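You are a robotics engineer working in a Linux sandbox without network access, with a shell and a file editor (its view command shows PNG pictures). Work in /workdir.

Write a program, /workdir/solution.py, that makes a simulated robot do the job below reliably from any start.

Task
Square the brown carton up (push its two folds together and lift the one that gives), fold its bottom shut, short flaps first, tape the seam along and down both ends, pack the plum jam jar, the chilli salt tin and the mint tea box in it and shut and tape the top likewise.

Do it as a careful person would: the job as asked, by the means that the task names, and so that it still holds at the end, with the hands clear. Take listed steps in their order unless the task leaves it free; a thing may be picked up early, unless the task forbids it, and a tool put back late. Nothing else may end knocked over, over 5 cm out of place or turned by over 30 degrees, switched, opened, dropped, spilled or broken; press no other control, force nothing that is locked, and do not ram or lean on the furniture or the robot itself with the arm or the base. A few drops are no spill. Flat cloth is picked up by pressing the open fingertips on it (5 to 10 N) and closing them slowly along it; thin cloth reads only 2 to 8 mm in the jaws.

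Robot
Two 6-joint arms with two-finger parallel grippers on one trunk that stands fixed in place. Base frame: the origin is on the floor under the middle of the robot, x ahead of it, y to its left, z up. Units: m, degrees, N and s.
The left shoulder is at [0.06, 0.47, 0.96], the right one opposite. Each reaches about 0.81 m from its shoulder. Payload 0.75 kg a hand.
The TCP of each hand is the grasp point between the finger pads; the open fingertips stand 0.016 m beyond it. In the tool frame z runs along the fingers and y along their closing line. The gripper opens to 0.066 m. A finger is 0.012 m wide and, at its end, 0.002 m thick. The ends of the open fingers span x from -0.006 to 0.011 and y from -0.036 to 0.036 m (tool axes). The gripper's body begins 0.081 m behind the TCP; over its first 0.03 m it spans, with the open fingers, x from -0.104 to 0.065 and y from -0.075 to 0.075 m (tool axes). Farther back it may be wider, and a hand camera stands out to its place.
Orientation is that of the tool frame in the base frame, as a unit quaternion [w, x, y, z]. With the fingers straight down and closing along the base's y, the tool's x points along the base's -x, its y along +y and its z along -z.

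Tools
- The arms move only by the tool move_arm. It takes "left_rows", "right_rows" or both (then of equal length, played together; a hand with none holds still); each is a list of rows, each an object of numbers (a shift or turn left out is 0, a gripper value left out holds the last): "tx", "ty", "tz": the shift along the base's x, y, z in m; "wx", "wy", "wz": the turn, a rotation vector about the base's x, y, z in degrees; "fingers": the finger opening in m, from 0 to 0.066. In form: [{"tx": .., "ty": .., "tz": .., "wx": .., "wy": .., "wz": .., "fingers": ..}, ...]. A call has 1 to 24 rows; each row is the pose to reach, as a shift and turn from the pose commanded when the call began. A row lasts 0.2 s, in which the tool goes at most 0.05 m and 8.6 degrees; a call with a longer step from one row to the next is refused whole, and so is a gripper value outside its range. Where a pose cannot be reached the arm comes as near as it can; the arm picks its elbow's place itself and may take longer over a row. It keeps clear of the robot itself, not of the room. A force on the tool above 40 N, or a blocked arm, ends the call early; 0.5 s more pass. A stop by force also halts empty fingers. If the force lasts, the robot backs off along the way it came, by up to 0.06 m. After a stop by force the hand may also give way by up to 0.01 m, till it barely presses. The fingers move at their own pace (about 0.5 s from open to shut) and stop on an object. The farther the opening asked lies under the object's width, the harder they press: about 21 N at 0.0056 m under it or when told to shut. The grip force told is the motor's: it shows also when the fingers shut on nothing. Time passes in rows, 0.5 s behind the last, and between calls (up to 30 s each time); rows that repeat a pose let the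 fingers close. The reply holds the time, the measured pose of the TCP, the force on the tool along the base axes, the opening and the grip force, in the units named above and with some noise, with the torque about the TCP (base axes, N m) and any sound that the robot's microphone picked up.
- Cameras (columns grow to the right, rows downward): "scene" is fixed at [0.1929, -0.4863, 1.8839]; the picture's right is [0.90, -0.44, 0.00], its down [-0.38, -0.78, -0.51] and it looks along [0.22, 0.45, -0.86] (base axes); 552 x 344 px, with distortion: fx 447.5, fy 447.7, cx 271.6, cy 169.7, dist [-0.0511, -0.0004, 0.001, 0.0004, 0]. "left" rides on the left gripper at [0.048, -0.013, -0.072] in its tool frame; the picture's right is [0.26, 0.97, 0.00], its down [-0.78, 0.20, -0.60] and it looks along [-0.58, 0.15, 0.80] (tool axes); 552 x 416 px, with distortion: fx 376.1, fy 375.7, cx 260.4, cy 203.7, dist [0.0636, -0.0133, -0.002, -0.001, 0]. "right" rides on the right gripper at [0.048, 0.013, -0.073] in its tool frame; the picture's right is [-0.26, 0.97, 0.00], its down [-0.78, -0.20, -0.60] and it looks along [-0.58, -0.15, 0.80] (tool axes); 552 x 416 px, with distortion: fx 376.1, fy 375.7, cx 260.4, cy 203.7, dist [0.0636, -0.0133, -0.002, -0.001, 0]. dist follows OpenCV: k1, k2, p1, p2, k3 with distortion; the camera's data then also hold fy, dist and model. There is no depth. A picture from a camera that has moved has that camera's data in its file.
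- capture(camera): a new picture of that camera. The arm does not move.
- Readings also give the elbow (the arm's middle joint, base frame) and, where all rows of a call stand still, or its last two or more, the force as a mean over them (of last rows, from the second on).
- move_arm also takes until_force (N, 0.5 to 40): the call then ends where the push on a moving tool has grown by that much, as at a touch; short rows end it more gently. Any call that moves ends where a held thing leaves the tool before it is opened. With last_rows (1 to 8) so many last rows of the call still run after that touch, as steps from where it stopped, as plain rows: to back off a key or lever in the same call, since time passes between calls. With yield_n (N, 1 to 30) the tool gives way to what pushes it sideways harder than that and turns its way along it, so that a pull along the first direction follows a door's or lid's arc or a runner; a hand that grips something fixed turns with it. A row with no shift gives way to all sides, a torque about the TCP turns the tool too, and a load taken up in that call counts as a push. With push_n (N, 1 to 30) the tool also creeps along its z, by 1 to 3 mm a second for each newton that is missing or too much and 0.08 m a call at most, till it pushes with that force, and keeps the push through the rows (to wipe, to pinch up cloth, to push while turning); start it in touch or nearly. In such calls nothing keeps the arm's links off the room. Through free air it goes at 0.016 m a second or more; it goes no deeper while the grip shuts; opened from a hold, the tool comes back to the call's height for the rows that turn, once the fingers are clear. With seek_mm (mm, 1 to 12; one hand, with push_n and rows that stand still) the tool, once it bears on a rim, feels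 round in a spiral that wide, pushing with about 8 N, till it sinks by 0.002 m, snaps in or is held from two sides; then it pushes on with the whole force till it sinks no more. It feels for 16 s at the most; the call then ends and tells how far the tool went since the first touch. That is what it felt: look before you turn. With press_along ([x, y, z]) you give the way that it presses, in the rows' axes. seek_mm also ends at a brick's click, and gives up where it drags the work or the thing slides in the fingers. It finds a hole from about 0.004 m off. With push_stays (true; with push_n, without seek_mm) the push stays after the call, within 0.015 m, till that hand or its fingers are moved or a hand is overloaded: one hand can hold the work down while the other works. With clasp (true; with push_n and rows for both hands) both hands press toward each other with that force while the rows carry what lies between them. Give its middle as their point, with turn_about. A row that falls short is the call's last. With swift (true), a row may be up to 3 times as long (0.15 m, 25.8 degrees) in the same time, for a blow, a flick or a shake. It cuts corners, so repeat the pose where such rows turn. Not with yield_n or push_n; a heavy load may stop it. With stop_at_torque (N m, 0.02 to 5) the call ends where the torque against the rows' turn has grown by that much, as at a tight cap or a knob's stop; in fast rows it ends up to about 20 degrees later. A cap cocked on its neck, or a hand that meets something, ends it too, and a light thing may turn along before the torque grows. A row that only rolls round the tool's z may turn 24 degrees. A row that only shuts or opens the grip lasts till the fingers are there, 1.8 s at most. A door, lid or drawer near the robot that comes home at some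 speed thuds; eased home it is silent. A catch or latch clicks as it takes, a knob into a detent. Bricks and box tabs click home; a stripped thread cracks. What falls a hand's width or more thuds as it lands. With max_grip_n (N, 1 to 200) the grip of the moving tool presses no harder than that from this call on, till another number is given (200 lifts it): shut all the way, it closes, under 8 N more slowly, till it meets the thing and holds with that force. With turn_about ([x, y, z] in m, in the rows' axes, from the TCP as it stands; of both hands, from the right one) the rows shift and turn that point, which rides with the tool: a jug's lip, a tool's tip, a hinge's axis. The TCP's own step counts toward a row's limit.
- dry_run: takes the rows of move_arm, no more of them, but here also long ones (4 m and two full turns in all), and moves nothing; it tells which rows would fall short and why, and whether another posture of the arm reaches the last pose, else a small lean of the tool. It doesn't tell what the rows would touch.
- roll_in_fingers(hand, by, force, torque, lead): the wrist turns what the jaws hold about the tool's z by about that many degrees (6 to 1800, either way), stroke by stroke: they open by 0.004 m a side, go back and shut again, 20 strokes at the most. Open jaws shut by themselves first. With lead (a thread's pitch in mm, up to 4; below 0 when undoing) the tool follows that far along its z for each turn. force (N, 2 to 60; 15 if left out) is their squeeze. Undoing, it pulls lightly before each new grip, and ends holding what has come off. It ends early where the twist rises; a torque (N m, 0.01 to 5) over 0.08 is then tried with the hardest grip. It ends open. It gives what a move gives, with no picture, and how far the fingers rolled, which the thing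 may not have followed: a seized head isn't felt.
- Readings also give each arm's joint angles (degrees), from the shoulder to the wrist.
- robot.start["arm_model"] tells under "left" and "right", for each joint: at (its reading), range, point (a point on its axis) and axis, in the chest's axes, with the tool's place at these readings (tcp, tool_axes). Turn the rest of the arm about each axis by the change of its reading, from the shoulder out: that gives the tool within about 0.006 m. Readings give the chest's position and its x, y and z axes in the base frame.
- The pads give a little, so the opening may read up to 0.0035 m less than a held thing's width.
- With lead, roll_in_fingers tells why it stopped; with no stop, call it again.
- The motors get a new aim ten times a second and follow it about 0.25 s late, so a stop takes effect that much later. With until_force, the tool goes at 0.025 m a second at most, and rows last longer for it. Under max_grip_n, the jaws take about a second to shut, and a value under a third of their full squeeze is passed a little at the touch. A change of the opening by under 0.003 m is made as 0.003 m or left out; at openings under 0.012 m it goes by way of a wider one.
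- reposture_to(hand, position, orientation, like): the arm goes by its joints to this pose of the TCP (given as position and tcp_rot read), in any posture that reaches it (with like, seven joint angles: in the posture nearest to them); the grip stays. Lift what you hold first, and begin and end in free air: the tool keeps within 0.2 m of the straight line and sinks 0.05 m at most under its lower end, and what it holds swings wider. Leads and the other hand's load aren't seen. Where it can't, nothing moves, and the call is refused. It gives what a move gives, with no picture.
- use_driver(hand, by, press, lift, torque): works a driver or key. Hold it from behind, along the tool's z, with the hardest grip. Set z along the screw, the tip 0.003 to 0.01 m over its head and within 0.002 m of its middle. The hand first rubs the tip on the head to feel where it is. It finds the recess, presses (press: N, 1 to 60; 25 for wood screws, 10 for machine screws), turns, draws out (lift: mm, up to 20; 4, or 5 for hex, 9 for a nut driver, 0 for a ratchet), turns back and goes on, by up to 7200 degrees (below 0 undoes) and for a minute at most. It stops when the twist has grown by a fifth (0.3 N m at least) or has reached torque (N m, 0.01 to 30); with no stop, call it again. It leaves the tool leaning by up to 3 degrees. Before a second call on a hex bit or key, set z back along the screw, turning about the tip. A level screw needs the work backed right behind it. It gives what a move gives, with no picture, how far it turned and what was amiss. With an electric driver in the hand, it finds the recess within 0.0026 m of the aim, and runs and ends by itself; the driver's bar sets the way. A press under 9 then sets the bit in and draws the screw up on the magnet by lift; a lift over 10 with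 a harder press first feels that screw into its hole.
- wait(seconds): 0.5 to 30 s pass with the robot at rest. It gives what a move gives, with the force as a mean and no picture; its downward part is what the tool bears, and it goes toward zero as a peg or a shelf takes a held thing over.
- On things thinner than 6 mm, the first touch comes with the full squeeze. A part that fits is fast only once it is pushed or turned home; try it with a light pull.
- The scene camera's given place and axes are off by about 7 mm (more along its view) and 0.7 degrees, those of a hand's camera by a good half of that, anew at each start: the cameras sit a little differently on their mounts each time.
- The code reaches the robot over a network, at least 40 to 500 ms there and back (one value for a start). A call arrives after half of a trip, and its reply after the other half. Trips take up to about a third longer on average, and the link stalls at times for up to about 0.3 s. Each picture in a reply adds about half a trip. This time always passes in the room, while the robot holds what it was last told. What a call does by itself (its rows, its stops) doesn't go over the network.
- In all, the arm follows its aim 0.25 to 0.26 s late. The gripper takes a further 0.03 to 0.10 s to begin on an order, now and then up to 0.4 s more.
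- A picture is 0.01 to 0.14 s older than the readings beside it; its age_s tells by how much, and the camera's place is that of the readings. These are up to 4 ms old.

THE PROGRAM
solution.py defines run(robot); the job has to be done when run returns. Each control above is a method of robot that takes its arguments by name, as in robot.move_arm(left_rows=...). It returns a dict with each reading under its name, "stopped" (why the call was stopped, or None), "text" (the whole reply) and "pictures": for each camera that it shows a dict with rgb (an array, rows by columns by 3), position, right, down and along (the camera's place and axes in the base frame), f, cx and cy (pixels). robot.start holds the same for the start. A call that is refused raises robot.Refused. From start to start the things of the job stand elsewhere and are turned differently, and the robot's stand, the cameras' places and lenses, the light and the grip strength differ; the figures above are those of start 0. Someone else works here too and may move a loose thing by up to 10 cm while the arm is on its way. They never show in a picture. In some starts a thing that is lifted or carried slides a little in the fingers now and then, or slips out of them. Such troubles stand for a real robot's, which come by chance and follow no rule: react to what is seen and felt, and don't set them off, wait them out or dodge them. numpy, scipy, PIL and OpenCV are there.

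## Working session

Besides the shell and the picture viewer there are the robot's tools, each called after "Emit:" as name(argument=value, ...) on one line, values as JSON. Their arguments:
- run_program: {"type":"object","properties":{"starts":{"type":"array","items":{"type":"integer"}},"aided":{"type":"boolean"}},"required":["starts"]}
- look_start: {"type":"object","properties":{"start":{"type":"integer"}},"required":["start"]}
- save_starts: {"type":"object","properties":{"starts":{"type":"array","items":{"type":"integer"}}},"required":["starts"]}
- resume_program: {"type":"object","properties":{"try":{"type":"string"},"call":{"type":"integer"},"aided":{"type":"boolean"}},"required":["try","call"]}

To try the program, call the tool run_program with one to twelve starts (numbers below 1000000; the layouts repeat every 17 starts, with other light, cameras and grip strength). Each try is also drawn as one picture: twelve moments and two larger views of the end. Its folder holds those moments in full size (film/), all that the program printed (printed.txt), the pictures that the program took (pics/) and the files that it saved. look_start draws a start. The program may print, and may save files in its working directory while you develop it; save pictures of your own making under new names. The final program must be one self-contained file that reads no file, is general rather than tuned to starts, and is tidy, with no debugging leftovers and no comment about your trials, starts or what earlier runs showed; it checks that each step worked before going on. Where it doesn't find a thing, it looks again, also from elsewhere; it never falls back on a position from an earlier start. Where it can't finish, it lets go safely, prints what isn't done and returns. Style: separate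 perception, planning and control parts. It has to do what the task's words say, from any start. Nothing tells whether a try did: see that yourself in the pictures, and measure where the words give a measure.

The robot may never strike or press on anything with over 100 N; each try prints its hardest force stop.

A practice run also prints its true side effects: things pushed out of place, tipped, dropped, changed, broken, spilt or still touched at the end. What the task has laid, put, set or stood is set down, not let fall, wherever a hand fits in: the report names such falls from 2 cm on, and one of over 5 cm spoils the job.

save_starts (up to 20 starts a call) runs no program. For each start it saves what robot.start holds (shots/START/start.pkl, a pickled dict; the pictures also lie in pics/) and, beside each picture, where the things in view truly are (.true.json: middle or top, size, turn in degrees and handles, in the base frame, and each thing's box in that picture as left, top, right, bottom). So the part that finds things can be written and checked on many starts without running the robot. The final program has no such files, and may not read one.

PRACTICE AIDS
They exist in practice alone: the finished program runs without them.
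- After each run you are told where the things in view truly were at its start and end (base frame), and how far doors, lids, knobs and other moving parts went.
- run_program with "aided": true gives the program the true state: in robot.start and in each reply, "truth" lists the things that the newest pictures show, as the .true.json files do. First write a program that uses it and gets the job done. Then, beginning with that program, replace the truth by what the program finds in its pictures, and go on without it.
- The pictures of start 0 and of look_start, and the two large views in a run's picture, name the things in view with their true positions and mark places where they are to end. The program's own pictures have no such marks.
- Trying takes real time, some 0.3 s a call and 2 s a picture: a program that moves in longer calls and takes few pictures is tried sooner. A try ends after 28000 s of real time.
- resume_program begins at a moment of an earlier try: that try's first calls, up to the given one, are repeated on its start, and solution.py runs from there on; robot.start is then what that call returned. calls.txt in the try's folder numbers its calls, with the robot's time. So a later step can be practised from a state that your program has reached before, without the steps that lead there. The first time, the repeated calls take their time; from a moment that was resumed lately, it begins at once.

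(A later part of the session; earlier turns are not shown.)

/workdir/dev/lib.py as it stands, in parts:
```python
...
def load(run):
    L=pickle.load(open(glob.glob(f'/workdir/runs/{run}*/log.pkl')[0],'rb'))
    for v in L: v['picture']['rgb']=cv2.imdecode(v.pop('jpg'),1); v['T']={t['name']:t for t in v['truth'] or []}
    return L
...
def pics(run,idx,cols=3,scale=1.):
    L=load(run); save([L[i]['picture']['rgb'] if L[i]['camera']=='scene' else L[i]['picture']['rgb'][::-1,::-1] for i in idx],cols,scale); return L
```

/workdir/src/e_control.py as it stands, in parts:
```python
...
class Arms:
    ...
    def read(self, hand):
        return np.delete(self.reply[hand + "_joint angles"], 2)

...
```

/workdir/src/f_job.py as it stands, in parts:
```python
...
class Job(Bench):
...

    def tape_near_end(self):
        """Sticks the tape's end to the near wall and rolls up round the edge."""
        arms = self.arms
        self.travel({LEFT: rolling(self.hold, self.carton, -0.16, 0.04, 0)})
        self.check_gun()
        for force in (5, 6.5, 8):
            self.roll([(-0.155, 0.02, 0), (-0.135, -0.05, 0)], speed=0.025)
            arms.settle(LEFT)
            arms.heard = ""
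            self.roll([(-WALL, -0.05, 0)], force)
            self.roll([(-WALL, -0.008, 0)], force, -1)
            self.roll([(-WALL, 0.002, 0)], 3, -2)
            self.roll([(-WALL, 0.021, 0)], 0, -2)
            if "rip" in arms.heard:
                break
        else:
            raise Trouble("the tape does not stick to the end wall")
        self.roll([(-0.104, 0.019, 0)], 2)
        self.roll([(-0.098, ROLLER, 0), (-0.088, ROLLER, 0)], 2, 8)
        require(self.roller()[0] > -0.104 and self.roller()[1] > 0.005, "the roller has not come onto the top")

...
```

```bash
cd /workdir; cut -c1-170 runs/067_start9/dev.txt | grep -v put_gun | sed 's/tape_near_end//; s/ bot 3.*\]//' | tail -n +12; python -c "
exec(open('/workdir/dev/lib.py').read())
L=load('067'); print([(i,v['camera']) for i,v in enumerate(L)]); n=len(L); pics('067',[2,3,4,5,n-2,n-1],3,.9)"
```

```text
   168  roll n3 L lack[-10 -5 0] F[2 -8 -0] w22 roller [-85 20] TRUE [-5 -88 22] lean -2 tilt 89 | [377 27 863] -47.0 
   169  roll n4 L lack[-4 -5 2] F[2 -6 4] w22 roller [-79 11] TRUE [-11 -81 11] lean -0 tilt 89 | [377 26 863] -47.0 !rip
   170 CODE shift n5 R lack[0 -0 -4] F[-0 -1 -1] w0 roller [-78 11] TRUE [-14 -78 10] lean -1 tilt 90 | [381 23 864] -47.0 
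   171 CODE move n6 R lack[0 0 -0] F[4 2 -1] w0 roller [-78 11] TRUE [-14 -77 10] lean -1 tilt 90 | [381 22 864] -47.0 
no free way for the right arm
no free way for the right arm
   174 CODE travel n2 R lack[1 -1 1] F[4 2 -1] w0 roller [-77 11] TRUE [-14 -77 10] lean -1 tilt 90 | [381 22 864] -47.0 
   176 CODE roll n3 L lack[3 -2 1] F[-3 6 -7] w22 roller [-91 11] TRUE [-7 -91 11] lean 0 tilt 90 | [385 18 864] -47.0 
   178 CODE roll n2 L lack[-2 -4 1] F[-1 5 -0] w22 roller [-92 11] TRUE [-2 -92 11] lean 0 tilt 90 | [385 18 864] -47.0 !rip
   180 CODE roll n8 L lack[2 -2 1] F[2 -5 5] w22 roller [-53 11] TRUE [-5 -51 11] lean 4 tilt 90 | [386 17 864] -47.3 !rip
   182 CODE roll n9 L lack[3 -2 1] F[2 -1 1] w22 roller [-1 11] TRUE [-5 -0 11] lean 10 tilt 90 | [386 17 864] -47.3 !rip
   184 CODE roll n8 L lack[6 1 1] F[-2 1 3] w22 roller [34 11] TRUE [-7 33 11] lean 16 tilt 90 | [385 18 864] -47.0 !rip
   186 CODE roll n9 L lack[3 0 1] F[-4 2 1] w22 roller [80 10] TRUE [-5 78 10] lean 23 tilt 90 | [385 18 864] -47.0 !rip, rip
   188 CODE move n4 R lack[1 -0 -0] F[-2 -2 -0] w0 roller [80 11] TRUE [-5 78 10] lean 23 tilt 90 | [385 18 864] -47.0 
   190 CODE move n5 R lack[0 2 -0] F[-0 1 19] w0 roller [79 10] TRUE [-5 78 10] lean 23 tilt 90 | [385 18 864] -47.0 
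   192 CODE roll n7 L lack[4 1 1] F[-6 2 0] w22 roller [98 10] TRUE [-5 97 11] lean 27 tilt 90 | [385 18 864] -47.0 !rip
   194 CODE roll n7 L lack[1 -1 6] F[-6 2 -6] w22 roller [116 5] TRUE [-4 114 6] lean 34 tilt 89 | [385 18 864] -47.0 
   196 CODE roll n7 L lack[2 0 -1] F[-6 1 -6] w22 roller [121 6] TRUE [-2 120 7] lean 42 tilt 90 | [385 18 864] -47.0 
   198 CODE roll n13 L lack[2 2 -5] F[-7 2 -6] w22 roller [122 -11] TRUE [2 121 -11] lean 56 tilt 91 | [385 18 864] -47.0 
   200 CODE roll n2 L lack[2 2 -3] F[10 1 -4] w23 roller [112 -11] TRUE [3 122 -24] lean 53 tilt 90 | [385 18 864] -47.0 
   202 CODE roll n3 L lack[3 3 -4] F[6 1 -2] w23 roller [110 -24] TRUE [6 122 -39] lean 53 tilt 90 | [385 18 864] -47.0 
   204 CODE roll n3 L lack[3 4 -10] F[3 2 -2] w23 roller [110 -36] TRUE [4 120 -50] lean 53 tilt 90 | [385 18 864] -47.0 
   206 CODE roll n4 L lack[3 5 -5] F[8 -0 -4] w23 roller [108 -41] TRUE [5 120 -54] lean 47 tilt 90 | [385 18 864] -47.0 
   208 CODE roll n4 L lack[2 3 -4] F[8 1 -3] w23 roller [108 -41] TRUE [9 121 -53] lean 41 tilt 90 | [385 18 864] -47.0 !snap
   210 CODE roll n3 L lack[0 1 -2] F[1 0 -6] w23 roller [144 -45] TRUE [9 157 -53] lean 31 tilt 91 | [385 18 864] -47.0 
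   212 CODE roll n7 L lack[3 -0 -6] F[-7 1 -8] w23 roller [159 47] TRUE [8 173 41] lean 26 tilt 92 | [385 18 864] -47.0 
   213 CODE shift n5 R lack[1 1 -0] F[0 -0 -2] w0 roller [158 47] TRUE [6 173 41] lean 26 tilt 92 | [385 18 864] -47.0 
   214 CODE shift n2 R lack[2 -0 0] F[-1 -0 -1] w0 roller [158 47] TRUE [6 173 41] lean 26 tilt 92 | [385 18 864] -47.0 
  = tape gun pics 4.. shares [0.81] cpu 0.3 found [564 419 769] 8.3 true [569 422 769] 9.0 
> 226 t=426 check_tape pic 6
   227 check_tape travel n21 L lack[-0 -1 2] F[-3 3 -1] w66 R lack[-1 1 -0] F[2 1 -0] w66  | [385 18 864] -47.0 
  = carton pics 6.. shares [0.54, 0.54] cpu 2.0 found [382 16 864] -47.7 bot 2 [90 90 90 90] true [386 17 864] -47.7 
[(0, 'scene'), (1, 'left'), (2, 'right'), (3, 'left'), (4, 'scene'), (5, 'left'), (6, 'scene'), (7, 'left'), (8, 'right')]
```

View /workdir/tmp/m.png

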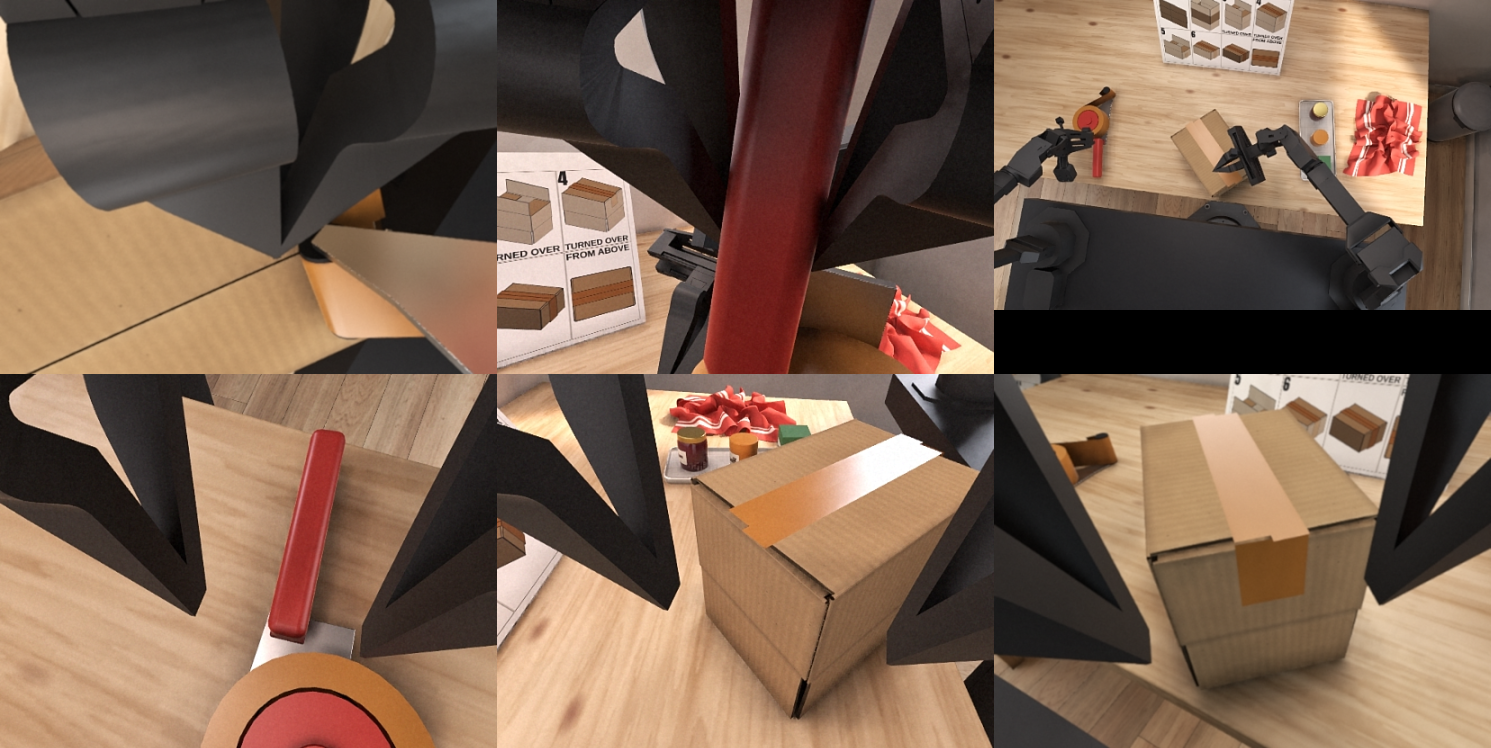

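```bash
cd /workdir; ls; wc -l src/*.py dev/*.py; cat dev/mk.sh; nproc; free -g
```

```text
dev
pics
runs
shots
solution.py
src
start0
tmp
   174 src/a_geometry.py
   168 src/b_models.py
   313 src/c_perception.py
   171 src/c_perception2.py
   154 src/d_planning.py
   246 src/d_planning2.py
   182 src/e_control.py
   602 src/f_job.py
    26 dev/ba.py
    32 dev/base0.py
   365 dev/bot.py
    60 dev/cal1.py
    25 dev/cal2.py
    26 dev/collect.py
    24 dev/design.py
    18 dev/ev.py
    16 dev/fit3.py
    20 dev/fitk.py
    23 dev/gunreach.py
   142 dev/harness.py
    47 dev/kin.py
    50 dev/lib.py
    53 dev/load.py
     3 dev/m0.py
    52 dev/m1.py
    12 dev/m1_extra.py
    43 dev/mock.py
    26 dev/mock2.py
    17 dev/mont.py
    24 dev/rec.py
    11 dev/t1.py
    11 dev/t2.py
    17 dev/t3.py
    31 dev/t4.py
     8 dev/t5.py
    25 dev/t6.py
    25 dev/t7.py
    18 dev/t8.py
    25 dev/vis.py
  3285 total
#!/bin/bash
# mk.sh final | mk.sh dev [extra python text]
cd /workdir; cat src/[a-f]_*.py > solution.py
if [ "$1" = dev ]; then cat dev/harness.py >> solution.py; echo "$2" >> solution.py; fi
python -c "compile(open('solution.py').read(),'s','exec')"
2
               total        used        free      shared  buff/cache   available
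Mem:               3           0           3           0           0           3
Swap:              0           0           0
```

```bash
cd /workdir; cat src/a_geometry.py src/b_models.py
```

```text
"""Square a flat carton up, tape its bottom, pack three things in it and tape its top.

Parts: geometry, models of the things, perception, planning, control, and the job itself.
Units are metres, degrees and newtons; places are in the robot's base frame.
"""
from collections import namedtuple
from dataclasses import dataclass, replace
from functools import cache
from itertools import permutations, product

import cv2
import numpy as np
from scipy.spatial import cKDTree
from scipy.spatial.transform import Rotation

# ======================================================================================
# Geometry
# ======================================================================================

X, Y, Z = np.eye(3)
LEFT, RIGHT = "left", "right"
SIDE = {LEFT: 1, RIGHT: -1}
DOWN = np.diag([-1.0, 1.0, -1.0])       # fingers down, closing along the base's y
TIP = 0.016                             # fingertips beyond the tool's centre point
OPEN = 0.066                            # widest opening of the fingers
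UPPER_ARM, FOREARM, HAND = (0.06, 0.0, 0.3), 0.3, 0.1997
JOINT_LOW = np.array([-175, -104, 2, -175, -105, -175.0])
JOINT_HIGH = np.array([175, 70, 178, 175, 126, 175.0])

Pose = namedtuple("Pose", "p R opening")
Box = namedtuple("Box", "centre axes half")


class Trouble(Exception):
    """A step did not work."""


class OutOfReach(Trouble):
    """An arm cannot take a pose."""


def vec(*values):
    return np.array(values, float)


def unit(v):
    return np.asarray(v, float) / np.linalg.norm(v)


def sind(angle):
    return np.sin(np.radians(angle))


def cosd(angle):
    return np.cos(np.radians(angle))


def wrap(angle, period=360.0):
    return (angle + period / 2) % period - period / 2


def heading(v):
    return np.degrees(np.arctan2(v[1], v[0]))


def rx(angle):
    c, s = cosd(angle), sind(angle)
    return np.array([[1, 0, 0], [0, c, -s], [0, s, c]])


def ry(angle):
    c, s = cosd(angle), sind(angle)
    return np.array([[c, 0, s], [0, 1, 0], [-s, 0, c]])


def rz(angle):
    c, s = cosd(angle), sind(angle)
    return np.array([[c, -s, 0], [s, c, 0], [0, 0, 1]])


def from_rotvec(turn):
    return Rotation.from_rotvec(np.radians(turn)).as_matrix()


def to_rotvec(R):
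    return np.degrees(Rotation.from_matrix(R).as_rotvec())


def frame(z, x):
    """Axes with the given z and with x as near to the given one as can be."""
    z = unit(z)
    x = unit(x - (x @ z) * z)
    return np.column_stack([x, np.cross(z, x), z])


def at_tip(point, R, opening=0.0, finger=0):
    """Pose with the middle of the fingertips, or the tip of finger -1 or +1, at a point."""
    return Pose(point - R @ vec(0, finger * opening / 2, TIP), R, opening)


def shifted(pose, shift):
    return pose._replace(p=pose.p + shift)


def between(a, b, share):
    turn = to_rotvec(b.R @ a.R.T)
    return Pose(a.p + (b.p - a.p) * share, from_rotvec(turn * share) @ a.R, b.opening)


def box_distance(points, box):
    """Distance of points from a box; negative inside."""
    beyond = np.abs((points - box.centre) @ box.axes) - box.half
    return np.linalg.norm(np.maximum(beyond, 0), axis=-1) + np.minimum(beyond.max(-1), 0)


def box_outline(low, high, spacing):
    """Points along the twelve edges of a box."""
    ticks = [np.linspace(a, b, int((b - a) / spacing) + 2) for a, b in zip(low, high)]
    grid = np.array(list(product(*ticks)))
    return grid[((grid == low) | (grid == high)).sum(1) >= 2]


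def shoulder(hand):
    return vec(0.06, 0.47 * SIDE[hand], 0.96)


def chain(hand, q):
    """Place and axes of the tool, and a point and the axis of each joint."""
    side = SIDE[hand]
    waist = rz(-side * q[0])
    upper = waist @ ry(q[1])
    fore = upper @ ry(q[2])
    bent = fore @ rz(-side * q[3]) @ ry(q[4])
    elbow = shoulder(hand) + upper @ UPPER_ARM
    wrist = elbow + FOREARM * fore[:, 2]
    points = np.array([shoulder(hand)] * 2 + [elbow] + [wrist] * 3)
    axes = np.array([-side * Z, waist[:, 1], waist[:, 1], -side * fore[:, 2], bent[:, 1], -side * bent[:, 2]])
    return wrist + HAND * bent[:, 2], bent @ rz(-side * q[5]), points, axes


def forward(hand, q, opening=0.0):
    return Pose(*chain(hand, q)[:2], opening)


def jacobian(hand, q):
    p, _, points, axes = chain(hand, q)
    return np.vstack([np.cross(axes, p - points).T, axes.T])


def postures(hand, pose):
    """The two sets of joint angles that give a pose, with the wrist bent either way."""
    side = SIDE[hand]
    wrist = pose.p - HAND * pose.R[:, 2] - shoulder(hand)
    upper = np.linalg.norm(UPPER_ARM)
    cosine = (wrist @ wrist - upper ** 2 - FOREARM ** 2) / (2 * upper * FOREARM)
    if abs(cosine) > 1:
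        raise OutOfReach(f"the {hand} arm cannot reach {np.round(pose.p, 3)}")
    bend, kink = np.degrees(np.arccos(cosine)), heading(vec(UPPER_ARM[2], UPPER_ARM[0]))
    lift = heading(vec(wrist[2], np.hypot(*wrist[:2]))) - heading(vec(upper + FOREARM * cosine, FOREARM * sind(bend)))
    rest = (rz(heading(wrist)) @ ry(lift + bend)).T @ pose.R
    pitch = np.degrees(np.arccos(np.clip(rest[2, 2], -1, 1)))
    twist, roll = heading(rest[:2, 2]), heading(vec(-rest[2, 0], rest[2, 1]))
    return [vec(-side * heading(wrist), lift - kink, bend + kink,
                wrap(-side * (twist + half)), sign * pitch, wrap(-side * (roll + half)))
            for sign, half in ((1, 0), (-1, 180))]


def nearest_posture(hand, pose, q):
    """Joint angles for a pose that follow on from the angles q."""
    return min((q + wrap(option - q) for option in postures(hand, pose)), key=lambda new: np.abs(new - q).sum())


def joint_margin(q):
    return min((q - JOINT_LOW).min(), (JOINT_HIGH - q).min())


# ======================================================================================
# Models of the robot's body and of the things
# ======================================================================================

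TABLE = 0.74                            # height of the table top
BOARD = 0.0035                          # thickness of the card
FLAP = 0.075                            # from a flap's crease to its free edge
HALF_LONG, HALF_SHORT = 0.107, 0.077    # from the carton's middle to its walls
LONG_CREASE, SHORT_CREASE = 0.0485, 0.0445
FLAT_TOP = 0.752                        # upper face of the flat carton
MIDDLE_HEIGHT = {"lying": 0.819, "bottom up": 0.864, "upright": 0.7905}
ROLLER = 0.012                          # radius of the tape gun's roller
TRAY = 0.744                            # floor of the tray that the things stand on
GUN_HEIGHT = 0.769                      # middle plane of the gun as it lies on the table

# A tint is how much redder than green, and greener than blue, a thing's top is than the table.
Item = namedtuple("Item", "name half height square grip tint")
ITEMS = (Item("plum jam jar", 0.025, 0.062, False, 15.0, (-0.04, 0.18)),
         Item("chilli salt tin", 0.0255, 0.052, False, 12.0, (0.18, 0.36)),
         Item("mint tea box", 0.026, 0.066, True, 8.0, (-0.49, 0.14)))

ROOM = [Box(vec(0.6, 0, TABLE - 0.05), np.eye(3), vec(0.6, 1.0, 0.05)),     # the table
        Box(vec(0, 0, 0.733), np.eye(3), vec(0.18, 0.6, 0.1))]              # the robot's deck


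def finger_points():
    """Outline of one finger from its inner face, in tool axes."""
    return np.array([(x, y, z)
                     for z in np.arange(TIP, -0.079, -0.0078)
                     for x in np.linspace(np.interp(-z, [-TIP, 0.05], [-0.003, -0.028]),
                                          np.interp(-z, [-TIP, 0.035, 0.045], [0.006, 0.018, 0.028]), 3)
                     for y in (np.interp(-z, [-TIP, 0.05], [0, 0.005]),
                               np.interp(-z, [-TIP, 0.028, 0.045], [0.002, 0.022, 0.026]))])


FINGER = finger_points()
HAND_PARTS = [box_outline(vec(*low), vec(*high), 0.014) for low, high in (
    ((-0.020, -0.078, -0.100), (0.020, 0.078, -0.078)),     # rail
    ((0.045, -0.034, -0.094), (0.066, 0.034, -0.072)),      # camera
    ((-0.120, -0.025, -0.143), (-0.065, 0.025, -0.098)),    # outrigger
    ((-0.065, -0.020, -0.110), (0.045, 0.020, -0.090)),     # bracket
    ((-0.030, -0.032, -0.215), (0.030, 0.032, -0.100)))]    # wrist
LINK = box_outline(vec(-0.03, -0.035, 0), vec(0.03, 0.035, 0.3), 0.03)

# The gun's axes: origin in the roller, x from the handle to the roller, y towards the roll.
GUN_ROLL = vec(-0.105, 0.06, 0)
GUN_BOXES = [Box(GUN_ROLL, np.eye(3), vec(0.048, 0.048, 0.029)),
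             Box(vec(-0.23, 0.0335, 0), np.eye(3), vec(0.065, 0.012, 0.017)),
             Box(vec(-0.025, 0.008, 0), np.eye(3), vec(0.036, 0.018, 0.029))]
GUN_PARTS = [box_outline(box.centre - box.half, box.centre + box.half, 0.014) for box in GUN_BOXES]


def arm_parts(hand, q, opening, carried=()):
    """Convex sets of points that outline an arm and what it carries (given in tool axes)."""
    p, R, joints, axes = chain(hand, q)
    finger = FINGER + opening / 2 * Y
    parts = [p + part @ R.T for part in (finger, finger * (1, -1, 1), *HAND_PARTS, *carried)]
    for start, end in ((joints[2], joints[3]), (joints[1], joints[2])):
        parts.append(start + LINK @ frame(end - start, np.cross(axes[1], end - start)).T)
    return parts


@dataclass(frozen=True)
class Thing:
    """Something that lies on the table, with its place and turn."""
    centre: np.ndarray
    yaw: float

    @property
    def axes(self):
        return rz(self.yaw)

    def point(self, *local):
        return self.centre + self.axes @ vec(*local)


@dataclass(frozen=True)
class Flat(Thing):
    """The flat carton, from the middle of its outline at table height: x along the tube, folds at y = +-0.18."""
    attitude = "flat"

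    def boxes(self):
        return [Box(self.point(0, 0, 0.006), self.axes, vec(0.1235, 0.18, 0.006))]


@dataclass(frozen=True)
class Gun(Thing):
    """The tape gun on the table, from its roller."""

    def boxes(self):
        return [Box(self.point(*box.centre), self.axes, box.half) for box in GUN_BOXES]


@dataclass(frozen=True)
class Hold:
    """How the gun hangs in the left hand: where the fingers have its handle, and how far it has swung in them."""
    along: float = -0.199
    depth: float = -0.005
    swing: float = 51.3

    @property
    def axes(self):
        """The gun's axes in the tool's."""
        return (ry(-self.swing) @ DOWN @ rz(180)).T

    @property
    def roller(self):
        return -self.axes @ vec(self.along, 0.0325, self.depth)


@dataclass(frozen=True)
class Standing(Thing):
    """One of the things to pack, from the middle of its top."""
    item: Item = None

    def boxes(self):
        half = vec(self.item.half, self.item.half, self.item.height / 2)
        return [Box(self.centre - half[2] * Z, self.axes, half)]


FAR, NEAR, INNER, OUTER = range(4)      # the walls at +y, -y, -x and +x of a standing carton


@dataclass(frozen=True)
class Carton(Thing):
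    """The squared carton, from its middle. Standing, its seam runs along y; lying, its tube runs along x."""
    attitude: str = "lying"
    shear: float = 0.0                  # how far its corners are from square
    upper: tuple = (0, 0, 0, 0)         # how far each flap is folded in; when lying, those at -x
    lower: tuple = (0, 0, 0, 0)
    play: tuple = (0, 0, 0, 0)          # how far each upper flap may be from that angle

    @property
    def top(self):
        """Outer face of the shut upper flaps."""
        return self.centre[2] + LONG_CREASE + 0.002

    def panels(self):
        """The four walls, the four upper flaps and the four lower flaps."""
        axes = self.axes @ ry(-90) if self.attitude == "lying" else self.axes
        across = vec(cosd(self.shear), -sind(self.shear), 0)
        walls = ((HALF_LONG * Y, across, HALF_SHORT, SHORT_CREASE), (-HALF_LONG * Y, -across, HALF_SHORT, SHORT_CREASE),
                 (-HALF_SHORT * across, Y, HALF_LONG, LONG_CREASE), (HALF_SHORT * across, -Y, HALF_LONG, LONG_CREASE))
        boxes = []

        def add(middle, along, up, half_width, half_height):
            boxes.append(Box(self.centre + axes @ middle, axes @ np.column_stack([along, up, np.cross(along, up)]),
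                             vec(half_width, half_height, BOARD / 2)))

        for middle, along, half_width, crease in walls:
            add(middle, along, Z, half_width, crease)
        for end, angles in ((Z, self.upper), (-Z, self.lower)):
            for (middle, along, half_width, crease), angle in zip(walls, angles):
                up = end * cosd(angle) + np.cross(along, Z) * sind(angle)
                add(middle + crease * end + FLAP / 2 * up, along, up, half_width - 0.005, FLAP / 2)
        return boxes

    boxes = panels

    def flap_point(self, wall, angle, radius, off=0.0, along=0.0):
        """Point by an upper flap at that angle: so far from its crease, off its outer face and along it."""
        out, reach, crease = ((Y, HALF_LONG, SHORT_CREASE), (-Y, HALF_LONG, SHORT_CREASE),
                              (-X, HALF_SHORT, LONG_CREASE), (X, HALF_SHORT, LONG_CREASE))[wall]
        return self.point(*(out * (reach - radius * sind(angle) + off * cosd(angle))
                            + Z * (crease + radius * cosd(angle) + off * sind(angle))
                            + (X if wall in (FAR, NEAR) else Y) * along))
```

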